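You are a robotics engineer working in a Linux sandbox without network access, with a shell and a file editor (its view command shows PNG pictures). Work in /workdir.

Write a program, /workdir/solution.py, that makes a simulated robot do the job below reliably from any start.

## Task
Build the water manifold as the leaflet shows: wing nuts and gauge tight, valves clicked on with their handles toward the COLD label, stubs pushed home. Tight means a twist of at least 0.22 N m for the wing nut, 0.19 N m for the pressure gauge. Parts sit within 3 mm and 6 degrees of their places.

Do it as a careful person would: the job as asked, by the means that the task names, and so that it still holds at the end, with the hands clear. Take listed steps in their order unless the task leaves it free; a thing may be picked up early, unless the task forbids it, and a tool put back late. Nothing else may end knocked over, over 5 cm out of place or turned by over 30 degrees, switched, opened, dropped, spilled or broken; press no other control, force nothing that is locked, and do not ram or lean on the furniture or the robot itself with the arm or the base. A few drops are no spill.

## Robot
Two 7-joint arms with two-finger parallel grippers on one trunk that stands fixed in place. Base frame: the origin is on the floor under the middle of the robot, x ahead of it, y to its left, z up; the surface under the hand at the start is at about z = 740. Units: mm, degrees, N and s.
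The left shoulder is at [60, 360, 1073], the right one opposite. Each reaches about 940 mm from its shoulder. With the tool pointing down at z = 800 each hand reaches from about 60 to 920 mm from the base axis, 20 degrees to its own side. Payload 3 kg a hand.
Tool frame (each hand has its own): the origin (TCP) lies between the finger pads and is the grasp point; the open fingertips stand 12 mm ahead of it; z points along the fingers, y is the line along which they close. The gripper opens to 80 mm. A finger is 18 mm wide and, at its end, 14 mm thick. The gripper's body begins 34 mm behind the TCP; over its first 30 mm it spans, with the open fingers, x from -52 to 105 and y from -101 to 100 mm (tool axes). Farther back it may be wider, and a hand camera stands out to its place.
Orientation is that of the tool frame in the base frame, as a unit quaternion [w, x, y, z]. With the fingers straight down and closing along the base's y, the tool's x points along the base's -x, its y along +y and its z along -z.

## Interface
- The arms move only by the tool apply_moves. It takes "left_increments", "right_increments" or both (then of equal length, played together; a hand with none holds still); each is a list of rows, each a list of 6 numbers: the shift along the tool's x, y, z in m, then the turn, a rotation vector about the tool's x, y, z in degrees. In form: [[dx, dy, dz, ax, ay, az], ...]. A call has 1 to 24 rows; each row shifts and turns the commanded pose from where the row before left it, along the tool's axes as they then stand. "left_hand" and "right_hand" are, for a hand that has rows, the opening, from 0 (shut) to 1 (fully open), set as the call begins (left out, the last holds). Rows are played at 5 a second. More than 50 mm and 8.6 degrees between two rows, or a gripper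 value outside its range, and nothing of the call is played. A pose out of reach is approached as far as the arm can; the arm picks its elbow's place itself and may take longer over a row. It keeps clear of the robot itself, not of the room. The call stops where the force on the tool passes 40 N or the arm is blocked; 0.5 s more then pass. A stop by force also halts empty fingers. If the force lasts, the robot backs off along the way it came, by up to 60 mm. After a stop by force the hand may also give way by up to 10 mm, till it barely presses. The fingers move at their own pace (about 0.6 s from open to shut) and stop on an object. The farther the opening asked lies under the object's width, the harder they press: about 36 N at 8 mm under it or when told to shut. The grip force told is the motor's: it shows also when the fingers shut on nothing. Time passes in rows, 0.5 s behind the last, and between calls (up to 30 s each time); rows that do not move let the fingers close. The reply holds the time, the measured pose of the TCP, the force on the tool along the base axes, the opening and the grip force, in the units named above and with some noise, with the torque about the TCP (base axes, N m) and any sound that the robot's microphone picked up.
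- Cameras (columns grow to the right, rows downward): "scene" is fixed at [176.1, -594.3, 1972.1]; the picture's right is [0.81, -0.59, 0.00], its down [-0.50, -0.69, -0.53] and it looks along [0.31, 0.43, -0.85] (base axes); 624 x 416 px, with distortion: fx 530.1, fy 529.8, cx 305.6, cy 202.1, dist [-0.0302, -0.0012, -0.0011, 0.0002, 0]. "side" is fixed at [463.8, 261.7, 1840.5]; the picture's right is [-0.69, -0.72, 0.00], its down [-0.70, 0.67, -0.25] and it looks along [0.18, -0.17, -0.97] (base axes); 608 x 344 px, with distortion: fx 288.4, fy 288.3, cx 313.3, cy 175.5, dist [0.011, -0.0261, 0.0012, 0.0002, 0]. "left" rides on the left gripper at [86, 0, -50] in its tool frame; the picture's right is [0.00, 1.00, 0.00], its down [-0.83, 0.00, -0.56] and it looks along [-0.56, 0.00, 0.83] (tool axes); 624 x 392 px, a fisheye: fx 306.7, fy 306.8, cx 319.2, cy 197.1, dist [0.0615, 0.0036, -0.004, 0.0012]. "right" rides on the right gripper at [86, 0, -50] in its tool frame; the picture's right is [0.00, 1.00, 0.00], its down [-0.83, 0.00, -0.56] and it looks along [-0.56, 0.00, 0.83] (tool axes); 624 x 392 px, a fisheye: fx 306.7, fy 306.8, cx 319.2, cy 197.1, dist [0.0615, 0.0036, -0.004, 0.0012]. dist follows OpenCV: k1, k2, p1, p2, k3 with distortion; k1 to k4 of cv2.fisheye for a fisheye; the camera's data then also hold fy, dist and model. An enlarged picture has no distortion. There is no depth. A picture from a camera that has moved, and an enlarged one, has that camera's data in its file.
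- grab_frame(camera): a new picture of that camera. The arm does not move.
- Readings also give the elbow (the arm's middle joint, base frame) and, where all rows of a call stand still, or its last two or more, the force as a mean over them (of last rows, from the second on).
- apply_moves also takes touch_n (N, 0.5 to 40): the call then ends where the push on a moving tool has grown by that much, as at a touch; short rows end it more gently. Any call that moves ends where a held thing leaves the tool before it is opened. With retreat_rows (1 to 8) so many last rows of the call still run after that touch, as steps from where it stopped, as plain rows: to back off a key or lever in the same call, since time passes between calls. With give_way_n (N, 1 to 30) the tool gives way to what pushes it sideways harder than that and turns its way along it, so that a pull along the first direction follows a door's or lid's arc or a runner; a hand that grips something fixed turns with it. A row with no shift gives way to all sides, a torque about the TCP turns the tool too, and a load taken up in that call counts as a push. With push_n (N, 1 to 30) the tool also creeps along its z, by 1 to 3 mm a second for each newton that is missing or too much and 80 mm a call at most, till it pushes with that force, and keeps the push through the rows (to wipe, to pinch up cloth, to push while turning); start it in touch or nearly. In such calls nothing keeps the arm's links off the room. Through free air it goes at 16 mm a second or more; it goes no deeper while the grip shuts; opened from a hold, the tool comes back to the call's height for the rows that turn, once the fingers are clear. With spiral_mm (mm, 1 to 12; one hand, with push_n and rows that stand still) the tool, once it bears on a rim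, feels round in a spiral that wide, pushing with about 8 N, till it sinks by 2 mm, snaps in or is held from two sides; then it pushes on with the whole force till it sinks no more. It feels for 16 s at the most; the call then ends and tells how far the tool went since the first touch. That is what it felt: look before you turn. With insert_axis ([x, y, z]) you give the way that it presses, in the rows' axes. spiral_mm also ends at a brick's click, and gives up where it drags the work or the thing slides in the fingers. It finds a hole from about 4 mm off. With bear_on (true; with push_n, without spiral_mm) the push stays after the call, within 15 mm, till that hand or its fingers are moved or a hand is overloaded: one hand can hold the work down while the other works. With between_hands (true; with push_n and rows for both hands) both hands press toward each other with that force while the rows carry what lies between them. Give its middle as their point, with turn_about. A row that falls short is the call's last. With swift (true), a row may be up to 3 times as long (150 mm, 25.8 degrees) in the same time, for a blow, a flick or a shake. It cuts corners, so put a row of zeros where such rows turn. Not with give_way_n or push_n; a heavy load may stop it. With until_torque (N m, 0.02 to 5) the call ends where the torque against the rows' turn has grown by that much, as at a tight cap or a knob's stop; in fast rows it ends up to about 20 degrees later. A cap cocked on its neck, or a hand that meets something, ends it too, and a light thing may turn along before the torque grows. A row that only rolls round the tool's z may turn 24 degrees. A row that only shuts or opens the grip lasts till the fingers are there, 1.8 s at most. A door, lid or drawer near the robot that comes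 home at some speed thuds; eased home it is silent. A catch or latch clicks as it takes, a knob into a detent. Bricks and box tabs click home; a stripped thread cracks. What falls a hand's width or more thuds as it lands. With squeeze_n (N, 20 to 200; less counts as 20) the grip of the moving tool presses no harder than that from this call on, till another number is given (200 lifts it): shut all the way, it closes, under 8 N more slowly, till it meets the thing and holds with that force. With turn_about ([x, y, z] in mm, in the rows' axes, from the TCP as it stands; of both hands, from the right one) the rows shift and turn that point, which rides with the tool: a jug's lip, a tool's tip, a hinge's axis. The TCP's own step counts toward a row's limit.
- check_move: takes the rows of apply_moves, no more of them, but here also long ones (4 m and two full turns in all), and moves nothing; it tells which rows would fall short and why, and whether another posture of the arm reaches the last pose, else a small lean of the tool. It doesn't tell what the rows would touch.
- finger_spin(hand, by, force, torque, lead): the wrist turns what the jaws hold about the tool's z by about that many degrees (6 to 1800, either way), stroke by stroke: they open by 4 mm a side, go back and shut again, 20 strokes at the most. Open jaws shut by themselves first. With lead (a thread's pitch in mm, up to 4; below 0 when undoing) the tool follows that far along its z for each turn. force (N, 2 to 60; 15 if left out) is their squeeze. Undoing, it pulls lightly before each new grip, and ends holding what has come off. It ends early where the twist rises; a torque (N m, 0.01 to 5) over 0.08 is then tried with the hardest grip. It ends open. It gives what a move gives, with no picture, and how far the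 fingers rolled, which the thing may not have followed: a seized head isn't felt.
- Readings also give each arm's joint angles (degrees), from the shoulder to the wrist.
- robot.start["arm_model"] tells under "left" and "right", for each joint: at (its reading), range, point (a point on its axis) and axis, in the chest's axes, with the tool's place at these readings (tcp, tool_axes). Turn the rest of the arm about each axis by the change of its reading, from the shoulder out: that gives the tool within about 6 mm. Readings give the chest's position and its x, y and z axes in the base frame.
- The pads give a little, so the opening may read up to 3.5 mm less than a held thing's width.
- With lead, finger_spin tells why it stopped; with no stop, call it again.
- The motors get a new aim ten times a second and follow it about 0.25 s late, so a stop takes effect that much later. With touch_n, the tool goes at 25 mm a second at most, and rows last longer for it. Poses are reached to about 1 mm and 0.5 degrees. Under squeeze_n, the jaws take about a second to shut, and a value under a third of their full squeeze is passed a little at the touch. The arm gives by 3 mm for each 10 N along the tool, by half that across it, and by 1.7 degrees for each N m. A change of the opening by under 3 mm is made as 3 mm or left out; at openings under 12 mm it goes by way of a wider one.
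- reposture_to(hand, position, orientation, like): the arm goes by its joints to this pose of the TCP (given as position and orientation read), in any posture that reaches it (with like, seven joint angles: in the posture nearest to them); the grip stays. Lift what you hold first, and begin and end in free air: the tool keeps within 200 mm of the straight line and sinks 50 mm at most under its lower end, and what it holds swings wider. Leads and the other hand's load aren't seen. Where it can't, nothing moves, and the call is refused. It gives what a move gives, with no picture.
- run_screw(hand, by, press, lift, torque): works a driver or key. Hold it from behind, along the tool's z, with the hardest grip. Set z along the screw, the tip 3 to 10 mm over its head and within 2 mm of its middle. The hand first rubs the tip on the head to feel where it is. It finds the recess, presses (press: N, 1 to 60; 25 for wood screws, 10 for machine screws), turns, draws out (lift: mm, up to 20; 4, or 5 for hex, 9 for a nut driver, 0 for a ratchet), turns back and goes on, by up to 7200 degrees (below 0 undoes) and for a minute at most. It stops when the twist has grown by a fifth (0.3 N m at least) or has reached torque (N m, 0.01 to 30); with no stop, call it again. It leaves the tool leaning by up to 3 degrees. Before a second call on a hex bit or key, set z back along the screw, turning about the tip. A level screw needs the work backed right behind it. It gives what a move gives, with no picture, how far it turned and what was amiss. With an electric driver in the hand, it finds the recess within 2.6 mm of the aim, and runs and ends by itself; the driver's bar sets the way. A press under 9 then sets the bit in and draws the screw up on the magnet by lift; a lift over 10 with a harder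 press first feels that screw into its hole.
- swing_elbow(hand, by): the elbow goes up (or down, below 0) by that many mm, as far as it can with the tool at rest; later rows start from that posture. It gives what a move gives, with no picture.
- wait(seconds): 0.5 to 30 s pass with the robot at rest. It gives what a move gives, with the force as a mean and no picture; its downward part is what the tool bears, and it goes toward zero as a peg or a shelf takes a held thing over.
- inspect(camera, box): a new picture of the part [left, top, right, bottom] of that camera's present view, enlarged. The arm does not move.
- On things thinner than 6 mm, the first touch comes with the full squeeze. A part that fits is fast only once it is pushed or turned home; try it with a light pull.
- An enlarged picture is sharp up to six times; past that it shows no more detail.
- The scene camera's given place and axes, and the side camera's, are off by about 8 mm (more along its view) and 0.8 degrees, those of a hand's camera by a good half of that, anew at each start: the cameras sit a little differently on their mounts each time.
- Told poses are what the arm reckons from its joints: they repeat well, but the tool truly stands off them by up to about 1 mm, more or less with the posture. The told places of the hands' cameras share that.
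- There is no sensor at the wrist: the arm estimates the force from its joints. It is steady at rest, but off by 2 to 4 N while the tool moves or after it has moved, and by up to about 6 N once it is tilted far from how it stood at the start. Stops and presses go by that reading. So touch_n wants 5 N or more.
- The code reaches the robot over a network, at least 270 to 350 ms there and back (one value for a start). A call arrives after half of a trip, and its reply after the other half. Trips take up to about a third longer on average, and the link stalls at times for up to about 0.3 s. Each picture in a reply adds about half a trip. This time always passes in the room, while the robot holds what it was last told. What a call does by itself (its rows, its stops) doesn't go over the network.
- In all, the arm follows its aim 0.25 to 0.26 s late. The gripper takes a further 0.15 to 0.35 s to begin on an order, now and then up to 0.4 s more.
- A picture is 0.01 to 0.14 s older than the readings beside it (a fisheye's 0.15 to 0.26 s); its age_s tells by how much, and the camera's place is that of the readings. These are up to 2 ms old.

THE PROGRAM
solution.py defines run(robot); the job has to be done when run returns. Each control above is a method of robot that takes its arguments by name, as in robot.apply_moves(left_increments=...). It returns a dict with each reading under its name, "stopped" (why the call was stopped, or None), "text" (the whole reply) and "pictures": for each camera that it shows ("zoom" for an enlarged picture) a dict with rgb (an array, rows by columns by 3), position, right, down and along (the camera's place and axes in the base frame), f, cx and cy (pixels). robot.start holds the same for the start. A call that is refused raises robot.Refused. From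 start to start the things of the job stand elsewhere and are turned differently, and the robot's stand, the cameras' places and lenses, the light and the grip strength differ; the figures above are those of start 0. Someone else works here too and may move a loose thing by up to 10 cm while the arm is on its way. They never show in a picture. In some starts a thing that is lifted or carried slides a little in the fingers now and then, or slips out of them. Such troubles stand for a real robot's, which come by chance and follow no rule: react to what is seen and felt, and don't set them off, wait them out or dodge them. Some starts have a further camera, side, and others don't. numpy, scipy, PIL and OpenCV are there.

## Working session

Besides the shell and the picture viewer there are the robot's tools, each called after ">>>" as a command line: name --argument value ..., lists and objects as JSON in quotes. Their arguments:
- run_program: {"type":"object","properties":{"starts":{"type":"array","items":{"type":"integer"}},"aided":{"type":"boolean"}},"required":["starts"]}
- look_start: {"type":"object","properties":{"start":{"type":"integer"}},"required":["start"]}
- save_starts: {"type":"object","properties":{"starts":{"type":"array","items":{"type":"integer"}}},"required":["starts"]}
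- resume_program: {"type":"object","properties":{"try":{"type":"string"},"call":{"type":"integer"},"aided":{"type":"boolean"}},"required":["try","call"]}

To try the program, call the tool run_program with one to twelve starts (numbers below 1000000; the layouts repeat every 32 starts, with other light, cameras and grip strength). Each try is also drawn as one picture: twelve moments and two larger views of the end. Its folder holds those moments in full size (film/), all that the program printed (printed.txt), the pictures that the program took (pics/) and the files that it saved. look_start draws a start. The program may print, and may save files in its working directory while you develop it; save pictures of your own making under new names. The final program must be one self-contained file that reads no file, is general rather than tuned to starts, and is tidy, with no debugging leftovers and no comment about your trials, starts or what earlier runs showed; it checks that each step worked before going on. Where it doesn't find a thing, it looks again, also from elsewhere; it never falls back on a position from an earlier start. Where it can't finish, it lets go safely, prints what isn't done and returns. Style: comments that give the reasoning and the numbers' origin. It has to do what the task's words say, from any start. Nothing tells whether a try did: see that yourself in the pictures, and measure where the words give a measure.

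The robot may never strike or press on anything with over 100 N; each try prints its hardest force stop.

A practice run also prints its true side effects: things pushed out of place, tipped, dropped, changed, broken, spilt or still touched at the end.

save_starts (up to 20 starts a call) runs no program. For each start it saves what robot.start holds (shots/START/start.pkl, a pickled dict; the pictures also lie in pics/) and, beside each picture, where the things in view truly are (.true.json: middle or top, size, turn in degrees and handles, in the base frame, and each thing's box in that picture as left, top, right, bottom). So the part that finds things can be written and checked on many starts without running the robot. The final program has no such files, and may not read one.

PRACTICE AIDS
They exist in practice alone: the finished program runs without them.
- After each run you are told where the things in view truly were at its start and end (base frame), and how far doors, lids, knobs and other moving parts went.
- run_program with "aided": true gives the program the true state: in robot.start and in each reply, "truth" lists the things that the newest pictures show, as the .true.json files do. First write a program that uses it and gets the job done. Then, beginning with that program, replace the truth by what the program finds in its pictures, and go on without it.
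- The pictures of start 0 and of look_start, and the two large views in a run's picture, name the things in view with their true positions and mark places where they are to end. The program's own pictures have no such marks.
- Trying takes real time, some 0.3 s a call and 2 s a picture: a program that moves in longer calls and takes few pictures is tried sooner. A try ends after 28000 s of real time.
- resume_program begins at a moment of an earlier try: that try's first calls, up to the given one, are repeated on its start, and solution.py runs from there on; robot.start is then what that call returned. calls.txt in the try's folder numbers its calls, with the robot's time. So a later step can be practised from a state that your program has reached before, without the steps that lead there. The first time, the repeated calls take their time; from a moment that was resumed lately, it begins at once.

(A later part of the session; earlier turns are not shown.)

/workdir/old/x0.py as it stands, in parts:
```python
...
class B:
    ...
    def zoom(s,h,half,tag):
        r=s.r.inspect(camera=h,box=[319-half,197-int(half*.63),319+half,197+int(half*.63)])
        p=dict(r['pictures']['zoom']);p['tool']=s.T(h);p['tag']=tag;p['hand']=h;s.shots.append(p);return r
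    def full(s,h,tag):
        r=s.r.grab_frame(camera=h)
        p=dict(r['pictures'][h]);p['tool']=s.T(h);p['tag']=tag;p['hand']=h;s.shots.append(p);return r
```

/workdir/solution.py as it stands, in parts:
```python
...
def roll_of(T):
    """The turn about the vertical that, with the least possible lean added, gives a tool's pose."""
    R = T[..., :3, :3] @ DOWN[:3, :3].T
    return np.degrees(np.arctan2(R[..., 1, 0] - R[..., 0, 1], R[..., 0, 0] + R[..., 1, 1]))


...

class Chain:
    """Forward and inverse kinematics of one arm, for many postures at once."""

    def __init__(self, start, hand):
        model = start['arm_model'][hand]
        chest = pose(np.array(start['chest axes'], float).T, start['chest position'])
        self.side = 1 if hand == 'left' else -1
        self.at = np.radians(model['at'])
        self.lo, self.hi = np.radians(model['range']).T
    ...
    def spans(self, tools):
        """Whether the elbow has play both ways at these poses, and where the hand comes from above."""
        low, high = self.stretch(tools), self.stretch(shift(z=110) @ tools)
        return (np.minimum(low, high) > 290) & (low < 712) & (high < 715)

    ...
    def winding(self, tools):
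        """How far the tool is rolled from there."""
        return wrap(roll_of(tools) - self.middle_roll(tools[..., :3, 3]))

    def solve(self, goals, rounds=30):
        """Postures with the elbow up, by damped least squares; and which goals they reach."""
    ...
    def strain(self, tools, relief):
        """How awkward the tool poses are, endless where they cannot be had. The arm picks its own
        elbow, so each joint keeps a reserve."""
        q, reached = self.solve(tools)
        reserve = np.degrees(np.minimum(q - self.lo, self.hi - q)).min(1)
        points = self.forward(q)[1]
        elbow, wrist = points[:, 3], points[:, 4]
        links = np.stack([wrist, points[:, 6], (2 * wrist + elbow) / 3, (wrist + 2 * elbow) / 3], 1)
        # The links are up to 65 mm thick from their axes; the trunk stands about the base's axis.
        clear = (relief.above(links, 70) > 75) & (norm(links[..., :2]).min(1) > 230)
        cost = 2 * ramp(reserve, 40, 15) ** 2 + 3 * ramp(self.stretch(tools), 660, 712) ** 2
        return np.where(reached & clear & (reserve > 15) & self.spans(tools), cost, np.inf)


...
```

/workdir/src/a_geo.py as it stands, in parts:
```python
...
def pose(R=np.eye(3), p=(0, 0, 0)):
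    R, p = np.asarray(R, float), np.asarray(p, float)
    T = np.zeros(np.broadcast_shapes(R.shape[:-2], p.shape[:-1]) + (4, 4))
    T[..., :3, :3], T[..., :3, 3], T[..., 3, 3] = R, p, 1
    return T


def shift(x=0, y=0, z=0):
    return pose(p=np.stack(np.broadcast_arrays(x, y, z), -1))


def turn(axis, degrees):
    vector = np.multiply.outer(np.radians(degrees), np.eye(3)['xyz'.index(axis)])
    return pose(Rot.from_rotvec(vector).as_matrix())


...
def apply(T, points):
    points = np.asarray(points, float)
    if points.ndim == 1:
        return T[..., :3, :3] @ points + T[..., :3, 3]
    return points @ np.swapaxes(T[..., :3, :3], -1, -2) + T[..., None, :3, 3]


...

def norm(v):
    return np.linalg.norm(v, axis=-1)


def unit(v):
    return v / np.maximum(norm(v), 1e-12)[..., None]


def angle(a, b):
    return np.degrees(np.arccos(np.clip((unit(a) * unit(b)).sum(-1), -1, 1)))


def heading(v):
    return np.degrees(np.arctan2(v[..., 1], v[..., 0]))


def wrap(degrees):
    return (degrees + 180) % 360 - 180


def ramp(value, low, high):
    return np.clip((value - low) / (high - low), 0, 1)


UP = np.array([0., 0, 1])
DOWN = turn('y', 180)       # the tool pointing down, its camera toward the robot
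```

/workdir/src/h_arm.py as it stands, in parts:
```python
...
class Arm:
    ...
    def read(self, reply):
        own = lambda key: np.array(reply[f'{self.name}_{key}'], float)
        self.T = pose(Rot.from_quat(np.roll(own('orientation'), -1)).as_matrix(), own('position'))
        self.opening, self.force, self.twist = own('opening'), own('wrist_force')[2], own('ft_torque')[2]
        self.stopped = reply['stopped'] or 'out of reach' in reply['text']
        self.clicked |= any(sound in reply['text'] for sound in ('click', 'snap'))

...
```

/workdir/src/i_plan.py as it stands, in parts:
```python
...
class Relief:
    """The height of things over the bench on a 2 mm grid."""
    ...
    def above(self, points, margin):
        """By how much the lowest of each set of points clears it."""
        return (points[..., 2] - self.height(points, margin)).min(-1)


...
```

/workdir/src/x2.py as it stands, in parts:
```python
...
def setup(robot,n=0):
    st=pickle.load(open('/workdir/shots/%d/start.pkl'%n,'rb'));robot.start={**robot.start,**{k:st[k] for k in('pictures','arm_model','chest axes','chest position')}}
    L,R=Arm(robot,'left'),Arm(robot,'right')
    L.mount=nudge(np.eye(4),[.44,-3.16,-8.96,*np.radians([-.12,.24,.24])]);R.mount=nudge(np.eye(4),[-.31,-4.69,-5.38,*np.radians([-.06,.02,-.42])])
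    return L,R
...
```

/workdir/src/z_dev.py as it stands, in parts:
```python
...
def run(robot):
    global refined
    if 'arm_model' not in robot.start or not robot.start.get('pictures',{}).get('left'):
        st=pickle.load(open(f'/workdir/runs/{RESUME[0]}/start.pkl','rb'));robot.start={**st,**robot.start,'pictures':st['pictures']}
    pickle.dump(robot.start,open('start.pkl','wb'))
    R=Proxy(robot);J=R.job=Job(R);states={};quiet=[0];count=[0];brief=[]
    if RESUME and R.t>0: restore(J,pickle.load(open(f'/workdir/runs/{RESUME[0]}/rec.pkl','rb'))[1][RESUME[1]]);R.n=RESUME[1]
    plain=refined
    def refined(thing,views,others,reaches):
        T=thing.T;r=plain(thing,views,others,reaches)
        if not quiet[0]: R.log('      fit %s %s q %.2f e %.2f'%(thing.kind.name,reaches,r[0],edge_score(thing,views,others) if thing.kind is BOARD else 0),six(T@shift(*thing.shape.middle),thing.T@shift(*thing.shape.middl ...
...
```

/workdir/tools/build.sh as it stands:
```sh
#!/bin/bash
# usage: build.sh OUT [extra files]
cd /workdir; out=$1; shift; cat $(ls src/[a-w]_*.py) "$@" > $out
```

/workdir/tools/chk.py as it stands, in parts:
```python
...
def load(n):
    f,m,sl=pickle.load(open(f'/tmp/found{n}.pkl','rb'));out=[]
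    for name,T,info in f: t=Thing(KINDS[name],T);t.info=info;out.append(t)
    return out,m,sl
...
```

>>> resume_program --try "028_start0" --call 75

```text
start 0: the program ran to its end; ended at 256 s after 36 calls; force stops 0; side effects: wm tail1 is still touched; picture: runs/030_start0/film.png
truly, at the start (base frame, mm): manifold backboard middle [674.0, 66.0, 775.0], turned -88.0 degrees; cold manifold middle [543.0, 60.0, 761.0], turned -89.0 degrees; pipe stub middle [791.0, -182.0, 793.0], turned -60.0 degrees; pipe stub middle [837.0, -261.0, 793.0], turned -60.0 degrees; pipe stub middle [860.0, -301.0, 793.0], turned -60.0 degrees; hot manifold middle [826.0, 18.0, 761.0], turned -90.0 degrees; pipe stub middle [814.0, -222.0, 793.0], turned -60.0 degrees; pipe stub middle [883.0, -341.0, 793.0], turned -60.0 degrees; clamp strap middle [710.0, -346.0, 748.0], turned -15.0 degrees; clamp strap middle [621.0, -190.0, 748.0], turned 159.0 degrees; shutoff valve middle [516.0, 479.0, 756.0], turned 155.0 degrees; shutoff valve middle [595.0, 335.0, 760.0], turned -38.0 degrees; shutoff valve middle [587.0, 397.0, 761.0], turned -108.0 degrees; shutoff valve middle [819.0, 250.0, 751.0], turned -90.0 degrees; shutoff valve middle [516.0, 390.0, 751.0], turned 115.0 degrees; wing nut middle [516.0, -286.0, 749.0], turned -37.0 degrees
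truly, at the end (base frame, mm): manifold backboard middle [674.0, 66.0, 775.0], turned -88.0 degrees; cold manifold middle [633.0, 53.0, 785.0], turned -88.0 degrees; pipe stub middle [791.0, -182.0, 793.0], turned -60.0 degrees; pipe stub middle [628.0, 140.0, 882.0], turned -29.0 degrees; pipe stub middle [860.0, -301.0, 793.0], turned -60.0 degrees; hot manifold middle [826.0, 18.0, 761.0], turned -90.0 degrees; pipe stub middle [814.0, -222.0, 793.0], turned -60.0 degrees; pipe stub middle [883.0, -341.0, 793.0], turned -60.0 degrees; clamp strap middle [710.0, -346.0, 748.0], turned -15.0 degrees; clamp strap middle [621.0, -190.0, 748.0], turned 159.0 degrees; shutoff valve middle [516.0, 479.0, 756.0], turned 155.0 degrees; shutoff valve middle [595.0, 335.0, 761.0], turned -38.0 degrees; shutoff valve middle [623.0, 139.0, 820.0], turned -87.0 degrees; shutoff valve middle [819.0, 250.0, 751.0], turned -90.0 degrees; shutoff valve middle [516.0, 390.0, 751.0], turned 115.0 degrees; wing nut middle [516.0, -286.0, 749.0], turned -37.0 degrees
goal [622.2 142.3 900.1]
-2 [622.7, 141.5, 918.3] [0.7, 2.4, -0.7]  
-2 [622.6, 141.5, 916.9] [1.3, 2.7, -1.4]  
-2 [622.1, 141.6, 914.0] [0.2, 1.9, -1.4]  
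-2 [622.4, 141.4, 911.9] [0.7, 3.5, -0.7]  
-2 [622.6, 141.6, 910.2] [-1.9, 3.0, -1.1]  
-2 [622.6, 141.3, 907.6] [-0.2, 3.3, -0.3]  
-2 [622.5, 141.7, 906.0] [1.3, 0.9, 1.5]  
-2 [622.4, 141.3, 903.7] [0.2, 2.8, 0.2]  
-2 [622.2, 141.5, 902.1] [-0.7, 2.9, -0.5]  
-2 [622.3, 141.5, 902.1] [-1.4, 2.5, 2.7]  
-2 [622.2, 141.6, 902.0] [-0.5, 1.5, 4.7]  
-2 [622.0, 141.5, 902.0] [0.1, 1.6, 8.4]  
-2 [622.2, 141.8, 901.9] [-0.7, 0.6, 12.8]  
-2 [622.2, 141.9, 901.9] [-1.0, 0.2, 16.2]  
-2 [622.4, 142.0, 901.8] [-1.3, -0.5, 19.4]  
-2 [622.8, 142.3, 901.9] [-1.6, -1.0, 22.4]  
-2 [622.7, 142.3, 901.9] [-1.3, -0.6, 25.6]  
-2 [622.9, 142.5, 901.8] [-1.5, -1.1, 28.7]  
2 [622.9, 142.0, 901.9] [2.8, 2.4, 9.3]  
2 [622.7, 141.9, 902.0] [2.7, 2.5, 5.2]  
2 [622.5, 141.8, 902.0] [2.4, 3.0, 2.3]  
2 [622.0, 141.5, 902.1] [0.7, 3.3, -0.9]  
2 [622.3, 141.6, 904.2] [-0.4, 3.4, -2.8]  
2 [622.7, 141.7, 906.0] [0.0, 2.8, -0.1]  
2 [622.8, 141.6, 908.3] [0.1, 2.8, -1.0]  
2 [622.7, 141.3, 910.5] [0.8, 3.4, 0.2]  
end t 256 calls 111 setbacks 0 done 2/17
```

```bash
cd /workdir && ls v | head -50; ls runs/00[1-6]*/ ; ls runs/00[1-6]*/pics | head -80
```

```text
a.png
b.png
cal2.pkl
m1.png
m2.png
mount0.pkl
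mount2.pkl
runs/002_start1/:
pics

runs/004_start2/:
calls.txt
film
film.png
pics
printed.txt
solution.py

runs/005_start2/:
calls.txt
film
film.png
pics
printed.txt
shots.pkl
solution.py

runs/006_start2/:
calls.txt
film
film.png
pics
printed.txt
shots.pkl
solution.py
runs/002_start1/pics:
000_left.json
000_left.png
000_right.json
000_right.png
000_scene.json
000_scene.png
000_side.json
000_side.png

runs/004_start2/pics:
000_left.json
000_left.png
000_right.json
000_right.png
000_scene.json
000_scene.png
000_side.json
000_side.png
001_zoom.json
001_zoom.png
002_zoom.json
002_zoom.png
003_zoom.json
003_zoom.png
004_zoom.json
004_zoom.png
005_zoom.json
005_zoom.png
006_zoom.json
006_zoom.png
007_zoom.json
007_zoom.png
008_zoom.json
008_zoom.png
009_zoom.json
009_zoom.png
010_zoom.json
010_zoom.png
011_zoom.json
011_zoom.png
013_zoom.json
013_zoom.png

runs/005_start2/pics:
000_left.json
000_left.png
000_right.json
000_right.png
000_scene.json
000_scene.png
000_side.json
000_side.png
003_zoom.json
003_zoom.png
006_zoom.json
006_zoom.png
008_zoom.json
008_zoom.png
011_zoom.json
011_zoom.png
013_zoom.json
013_zoom.png
017_zoom.json
017_zoom.png
018_left.json
018_left.png
021_zoom.json
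021_zoom.png
022_left.json
022_left.png
024_zoom.json
024_zoom.png
025_left.json
025_left.png
029_zoom.json
029_zoom.png
032_zoom.json
032_zoom.png
036_zoom.json
```

```bash
cd /workdir && python3 - <<'E'
import cv2,glob,numpy as np
fs=sorted(glob.glob('runs/004_start2/pics/*zoom.png'))+sorted(glob.glob('runs/005_start2/pics/*zoom.png'))+sorted(glob.glob('runs/006_start2/pics/*zoom.png'))
ims=[]
for f in fs:
    im=cv2.resize(cv2.imread(f),(150,150),interpolation=cv2.INTER_AREA);cv2.putText(im,f[5:8]+'/'+f.split('/')[-1][:3],(2,14),0,.5,(0,0,255),2);ims.append(im)
while len(ims)%9: ims.append(ims[0]*0)
cv2.imwrite('v/a.png',np.vstack([np.hstack(ims[i:i+9]) for i in range(0,len(ims),9)]))
E
```

```text
(no output)
```

View /workdir/v/a.png

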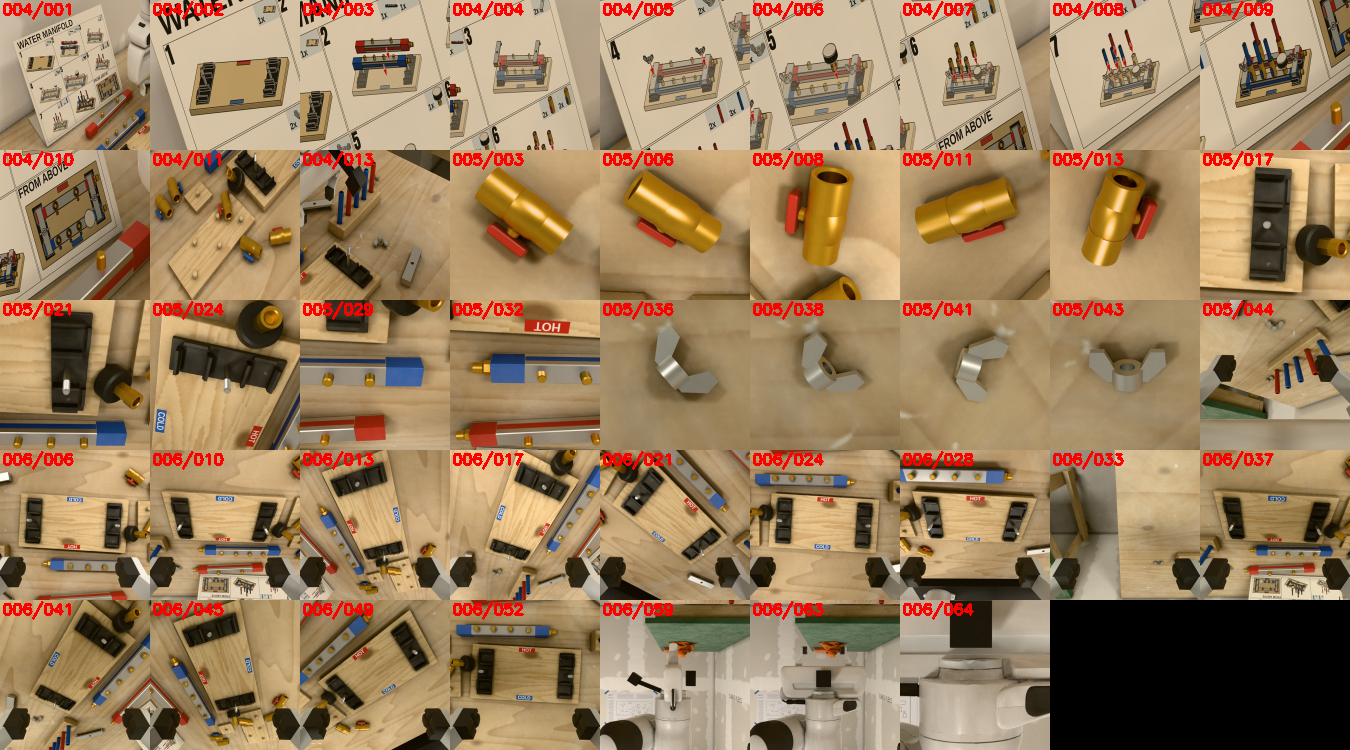

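```bash
cd /workdir && python3 - <<'E'
import cv2,numpy as np
a=cv2.imread('runs/004_start2/pics/009_zoom.png');b=cv2.imread('runs/004_start2/pics/008_zoom.png');print(a.shape)
f=lambda im,x,y,s:cv2.resize(im[y:y+s,x:x+s],(800,800),interpolation=cv2.INTER_CUBIC)
cv2.imwrite('v/a.png',np.hstack([f(a,110,70,400),f(b,150,20,400)]))
E
```

```text
(414, 624, 3)
```

View /workdir/v/a.png

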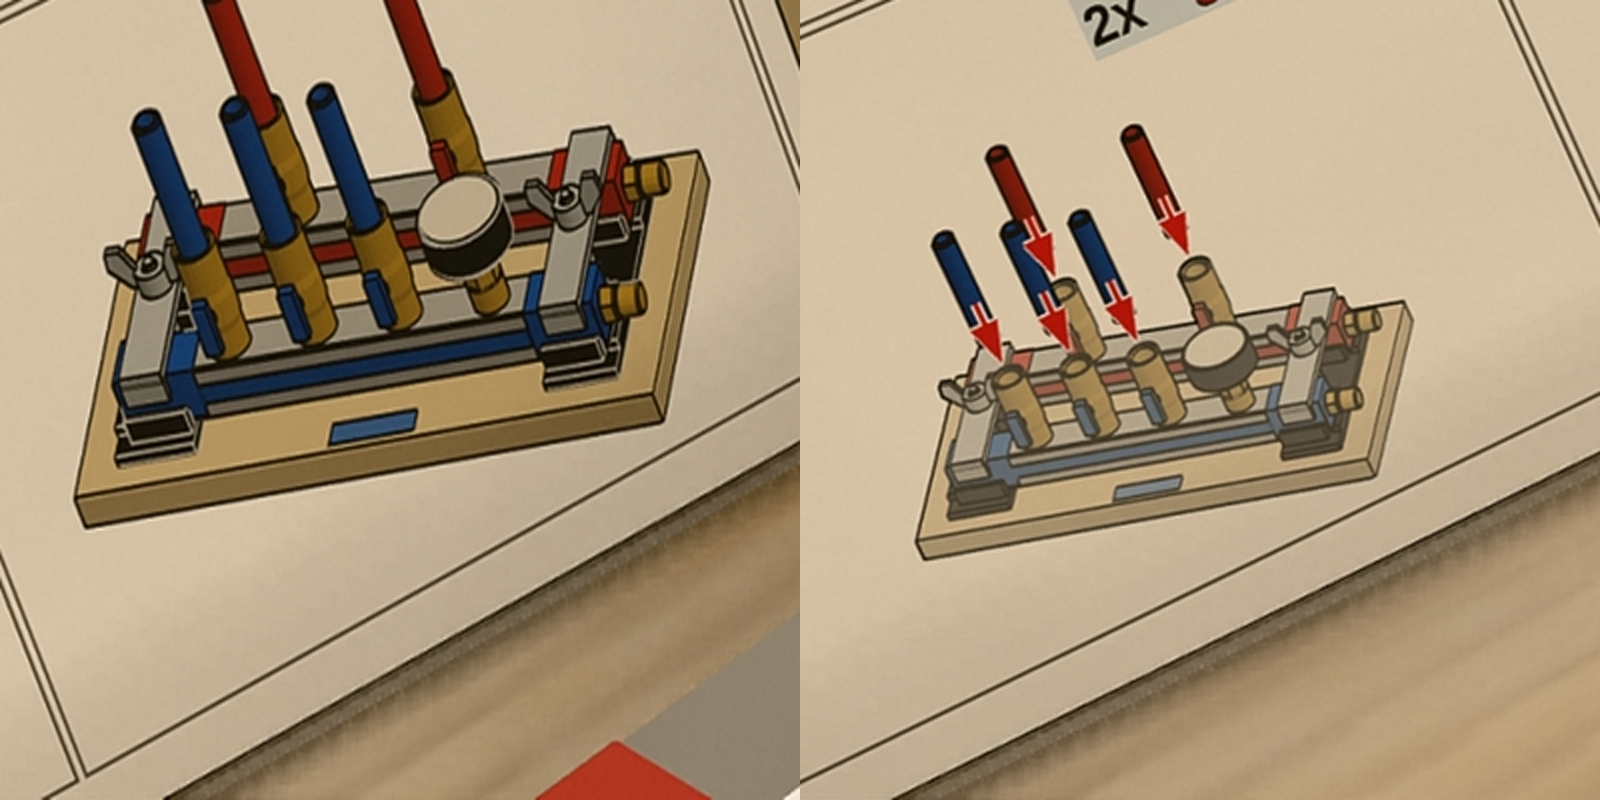

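```bash
cd /workdir
cp -r src /tmp/src_old && cp src/g_kin.py tools/dls.py && cat > src/g_kin.py <<'E'


# ---------------------------------------------------------------------------------------------
# Reach
# ---------------------------------------------------------------------------------------------

def roll_of(T):
    """The turn about the vertical that, with the least possible lean added, gives a tool's pose."""
    x, y = T[..., :3, 0], T[..., :3, 1]
    return np.degrees(np.arctan2(-x[..., 1] - y[..., 0], y[..., 1] - x[..., 0]))


def lean_of(T):
    return np.degrees(np.arccos(np.clip(-T[..., 2, 2], -1, 1)))


class Reach:
    """What one arm can reach with its elbow up. The measures are taken from the arm's model: two
    links, whose joints' axes are cranked against them, and a wrist behind and beside the TCP."""
    UPPER, FORE, CRANKS, BEHIND, BESIDE = 326.6, 392.8, np.radians([14.6, 12.1]), 207, 88

    def __init__(self, start, hand):
        model = start['arm_model'][hand]
        self.side = 1 if hand == 'left' else -1
        self.shoulder = start['chest position'] + np.array(model['point'][0]) @ start['chest axes']
        self.lo, self.hi = np.transpose(model['range'])
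        self.middle = (self.lo[6] + self.hi[6]) / 2

    def stretch(self, tools, rise=0):
        """The least distance from the shoulder to the wrist, with the tool raised by rise mm."""
        gap, z = tools[..., :3, 3] + rise * UP - self.shoulder, tools[..., :3, 2]
        along = dot(gap, z)
        return np.hypot(np.sqrt(dot(gap, gap) - along ** 2) - self.BESIDE, along - self.BEHIND)

    def spans(self, tools):
        """Whether the elbow has play both ways at these poses, and where the hand comes from above."""
        low, high = self.stretch(tools), self.stretch(tools, 110)
        return (np.minimum(low, high) > 290) & (low < 712) & (high < 715)

    def middle_roll(self, points):
        """The tool's roll at which the last joint is about in mid-range."""
        return heading(points - self.shoulder) + self.side * self.middle

    def winding(self, tools):
        """How far the tool is rolled from there."""
        return wrap(roll_of(tools) - self.middle_roll(tools[..., :3, 3]))

    def posture(self, tools):
        """The places of elbow and wrist, the wrist's bend and the last joint's angle. The wrist lies
        on that side of the tool from which the forearm comes; a few rounds settle which that is."""
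        z = tools[..., :3, 2]
        crosswise = lambda v: v - dot(v, z)[..., None] * z
        root = tools[..., :3, 3] - self.BEHIND * z - self.shoulder
        out = unit(crosswise(root * [1, 1, 0]))
        corner = lambda a, b, d: np.arccos(np.clip((a * a + d * d - b * b) / (2 * a * d), -1, 1))
        for _ in range(5):
            wrist = root - self.BESIDE * out
            d, level = norm(wrist), unit(wrist * [1, 1, 0])
            toward = lambda slope: np.sin(slope)[..., None] * level + np.cos(slope)[..., None] * UP
            slope = np.arccos(wrist[..., 2] / d)
            forearm = toward(slope + corner(self.FORE, self.UPPER, d) + self.CRANKS[1])
            out = unit(crosswise(forearm) + 0.15 * out)
        elbow = self.UPPER * toward(slope - corner(self.UPPER, self.FORE, d))
        bend = np.degrees(np.arctan2(dot(forearm, out), dot(forearm, z)))
        last = self.side * np.degrees(np.arctan2(-dot(out, tools[..., :3, 1]), -dot(out, tools[..., :3, 0])))
        rough = self.middle + self.side * self.winding(tools)
        return elbow + self.shoulder, wrist + self.shoulder, bend, rough + wrap(last - rough)

    def strain(self, tools, relief):
        """How awkward the tool poses are, endless where they cannot be had. The arm picks its own
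        elbow, so the last joint keeps a reserve; with a straight wrist its angle is anyone's guess."""
        costs, near = np.full(tools.shape[:-2], np.inf), self.spans(tools)
        tools = tools[near]
        elbow, wrist, bend, last = self.posture(tools)
        reserve, stretch = np.minimum(last - self.lo[6], self.hi[6] - last), norm(wrist - self.shoulder)
        links = np.stack([wrist, apply(tools, [0, 0, -150]), (2 * wrist + elbow) / 3, (wrist + 2 * elbow) / 3], 1)
        # The links are up to 65 mm thick from their axes; the trunk stands about the base's axis.
        clear = (relief.above(links, 70) > 75) & (norm(links[..., :2]).min(1) > 230)
        cost = 2 * ramp(reserve, 50, 20) ** 2 + 2 * ramp(bend, 25, 5) ** 2 + 3 * ramp(stretch, 660, 712) ** 2
        costs[near] = np.where(clear & (reserve > 20) & (bend > 5) & (stretch < 712), cost, np.inf)
        return costs
E
python3 - <<'E'
p='/workdir/src/a_geo.py';s=open(p).read()
s=s.replace('''def norm(v):
    return np.linalg.norm(v, axis=-1)
''','''def dot(a, b):
    return np.einsum('...i,...i', a, b)


def norm(v):
    return np.sqrt(dot(v, v))
''')
s=s.replace("np.clip((unit(a) * unit(b)).sum(-1), -1, 1)","np.clip(dot(unit(a), unit(b)), -1, 1)")
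open(p,'w').write(s)
p='/workdir/tools/dls.py';s=open(p).read()
s=s[s.index('class Chain'):];open(p,'w').write(s)
E
cat > /tmp/k1.py <<'E'
exec(open('/workdir/tools/data.py').read());exec(open('/workdir/tools/dls.py').read())
st=pickle.load(open('/workdir/shots/0/start.pkl','rb'));rng=np.random.default_rng(0);n=4000
for h in('left','right'):
    c=Chain(st,h);r=Reach(st,h)
    T=shift(rng.uniform(350,950,n),rng.uniform(-550,550,n),rng.uniform(750,850,n))@turn('z',rng.uniform(0,360,n))@turn('y',rng.uniform(-55,55,n))@DOWN
    R=Relief([]);t0=time.time();a=r.strain(T,R);t1=time.time();b=c.strain(T,R);t2=time.time()
    print(h,t1-t0,t2-t1,'both',(np.isfinite(a)&np.isfinite(b)).sum(),'new only',(np.isfinite(a)&~np.isfinite(b)).sum(),'old only',(~np.isfinite(a)&np.isfinite(b)).sum())
    k=np.isfinite(a);q,ok=c.solve(T[k]);q=np.degrees(q);e,w,bend,last=r.posture(T[k])
    print(ok.mean(),np.percentile(np.abs(q[:,5]-bend),[50,90,99]),np.percentile(np.abs(q[:,6]-last),[50,90,99]),np.abs(q[:,4]).max(),q[:,1].max(),q[:,3].min())
    k=~np.isfinite(a)&np.isfinite(b);e,w,bend,last=r.posture(T[k]);q=np.degrees(c.solve(T[k])[0]);print(np.c_[q,bend,last,norm(w-r.shoulder)][:12].round())
    k=np.isfinite(a)&~np.isfinite(b);e,w,bend,last=r.posture(T[k]);q=np.degrees(c.solve(T[k])[0]);print(np.c_[q,bend,last,norm(w-r.shoulder)][:12].round())
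E
python3 /tmp/k1.py
```

```text
left 0.0062656402587890625 0.5843546390533447 both 1429 new only 59 old only 123
0.9865591397849462 [ 0.92 10.49 48.4 ] [  3.59  13.82 130.51] 134.93182340930855 83.0183365582956 43.350982928660656
[[  49.   25.   -4.  136.  -24.    2. -148.    3. -139.  423.]
 [  25.   30.    6.  118.   -9.   44. -190.   43. -193.  506.]
 [   8.   48.   -1.   95.  -16.   84. -194.   84. -193.  597.]
 [  33.   27.    9.  121.  -14.   55. -189.   54. -192.  489.]
 [  -7.   33.    3.  109.   12.   34.  102.   35.  100.  542.]
 [  18.   29.    4.  121.   -9.   41. -193.   41. -195.  489.]
 [  46.   57.  -24.  103.  -17.  -14.   43.    5.  110.  615.]
 [  41.   50.   -3.  105.  -12.   -8.   13.   -4.   56.  585.]
 [  -8.   18.   -3.  147.   -1.    2.    5.    3.   14.  364.]
 [  -6.   66.   17.   86.    3.  -14.  -25.    3. -106.  662.]
 [  28.   44.    8.   89.   -9.   56. -190.   55. -193.  616.]
 [ -21.   32.   15.  139.   15.  -10.  -30.    1.  -91.  458.]]
[[ -13.   49.   13.  128.    1.  -33.  -14.   16. -173.  535.]
 [ -28.   76.   74.  138.   39.  -33. -115.   31. -153.  447.]
 [ -32.   34.   44.  143.   26.  -19.  -56.    8. -126.  457.]
 [  68.   66.  -57.  129.  -30.  -26.  -87.   23.  -31.  505.]
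 [  85.   56.  -36.  101.  -31.  -13. -114.    9.  -67.  612.]
 [  29.   63.   17.   73.    7.   37.  107.   40.   97.  666.]
 [  97.   52.  -58.  122.  -63.  -18.  -70.   15.  -53.  506.]
 [ -35.   67.   47.  133.   -0.  -33.  -63.   31. -164.  488.]
 [ -48.   51.   36.  142.   -2.  -33.  -36.   29. -170.  457.]
 [ -21.   52.    9.  130.   -1.  -33.   -9.   28. -178.  507.]
 [ -49.   74.   45.  102.    1.  -27.  -57.   21. -150.  615.]
 [ -47.   37.   32.  144.    5.  -33.  -30.   13. -161.  470.]]
right 0.005789041519165039 0.5833845138549805 both 1363 new only 57 old only 134
0.9887323943661972 [ 0.86 10.48 49.98] [  3.49  12.94 128.37] 134.25016664767887 83.85422989531945 43.37651658760761
[[ -12.   58.   11.   92.    6.   -9.  -19.    0.  -81.  635.]
 [   1.   67.   18.   83.    0.  -16.  -22.    3. -114.  673.]
 [  25.   31.    7.  123.   -4.   12. -188.   12. -198.  483.]
 [   4.   54.  -10.   97.   -3.  -13. -165.    1.  -74.  621.]
 [  31.   24.    5.  150.   -1.  -16. -185.   -3. -292.  443.]
 [  50.   39.   14.  100.  -13.   42.  -54.   42.  -62.  577.]
 [  14.   52.   -5.   81.  -21.   48.  100.   49.  103.  642.]
 [  43.   38.  -21.  124.  -40.    5.   84.   15.  102.  498.]
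 [  14.   13.    7.  141.    4.   26.  103.   26.  100.  395.]
 [  15.   40.    4.   96.   -3.   41. -192.   41. -194.  592.]
 [   1.   28.  -12.  133.  -11.   -2. -156.    3. -122.  460.]
 [  13.   62.    8.   83.   -2.  -12. -189.    3. -290.  647.]]
[[ -38.   66.   41.  106.    7.  -24.  -55.   16. -142.  609.]
 [  23.   47.   13.  137.   -1.  -33.  -12.   30. -177.  477.]
 [  -1.   47.   41.  135.    9.  -31.  -46.   15. -151.  504.]
 [  -4.   54.   27.   99.   50.   45. -134.   59. -142.  588.]
 [  46.   43.  -35.  134.  -16.  -25. -134.    9.  -41.  511.]
 [  11.   45.   24.  115.   48.   49.   35.   61.   28.  525.]
 [ -36.   76.   73.  137.   43.  -32. -119.   31. -153.  449.]
 [ -21.   78.   61.  118.   22.  -19. -102.   34. -150.  541.]
 [  61.   72.  -57.  111.  -26.  -20.  -87.   25.  -38.  575.]
 [  11.   42.   25.  138.    2.  -33.  -24.   15. -167.  493.]
 [  48.   49.  -19.  121.   -6.  -33. -158.   10.  -13.  571.]
 [ -70.   72.   72.  122.   59.  -26. -130.   26. -143.  500.]]
```

```bash
cd /workdir; ls; wc -l src/*.py tools/*
```

```text
old
pics
runs
shots
solution.py
src
start0
tools
v
    86 src/a_geo.py
    92 src/b_shape.py
    87 src/c_parts.py
   262 src/d_vision.py
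   106 src/e_things.py
   316 src/f_search.py
    81 src/g_kin.py
   114 src/h_arm.py
   235 src/i_plan.py
   442 src/j_job.py
    86 src/x2.py
    82 src/z_dev.py
     2 tools/all.sh
    33 tools/base.py
     3 tools/build.sh
    32 tools/cal.py
    25 tools/chk.py
    42 tools/data.py
    74 tools/dls.py
    27 tools/f1.py
    32 tools/f2.py
    20 tools/f3.py
     8 tools/f4.py
    26 tools/f5.py
    24 tools/f6.py
    29 tools/f7.py
    12 tools/f8.py
   202 tools/fake.py
    12 tools/fits.py
    59 tools/fitshape.py
     3 tools/lg.sh
    10 tools/list.py
    31 tools/mont.py
    23 tools/ortho.py
    19 tools/plan.py
    21 tools/reach.py
    27 tools/rec.py
     6 tools/s1.py
     3 tools/show.py
     9 tools/staged.py
    32 tools/stuck.py
    24 tools/surv.py
    23 tools/t1.py
    12 tools/tile.py
     2 tools/x.sh
  2896 total
```

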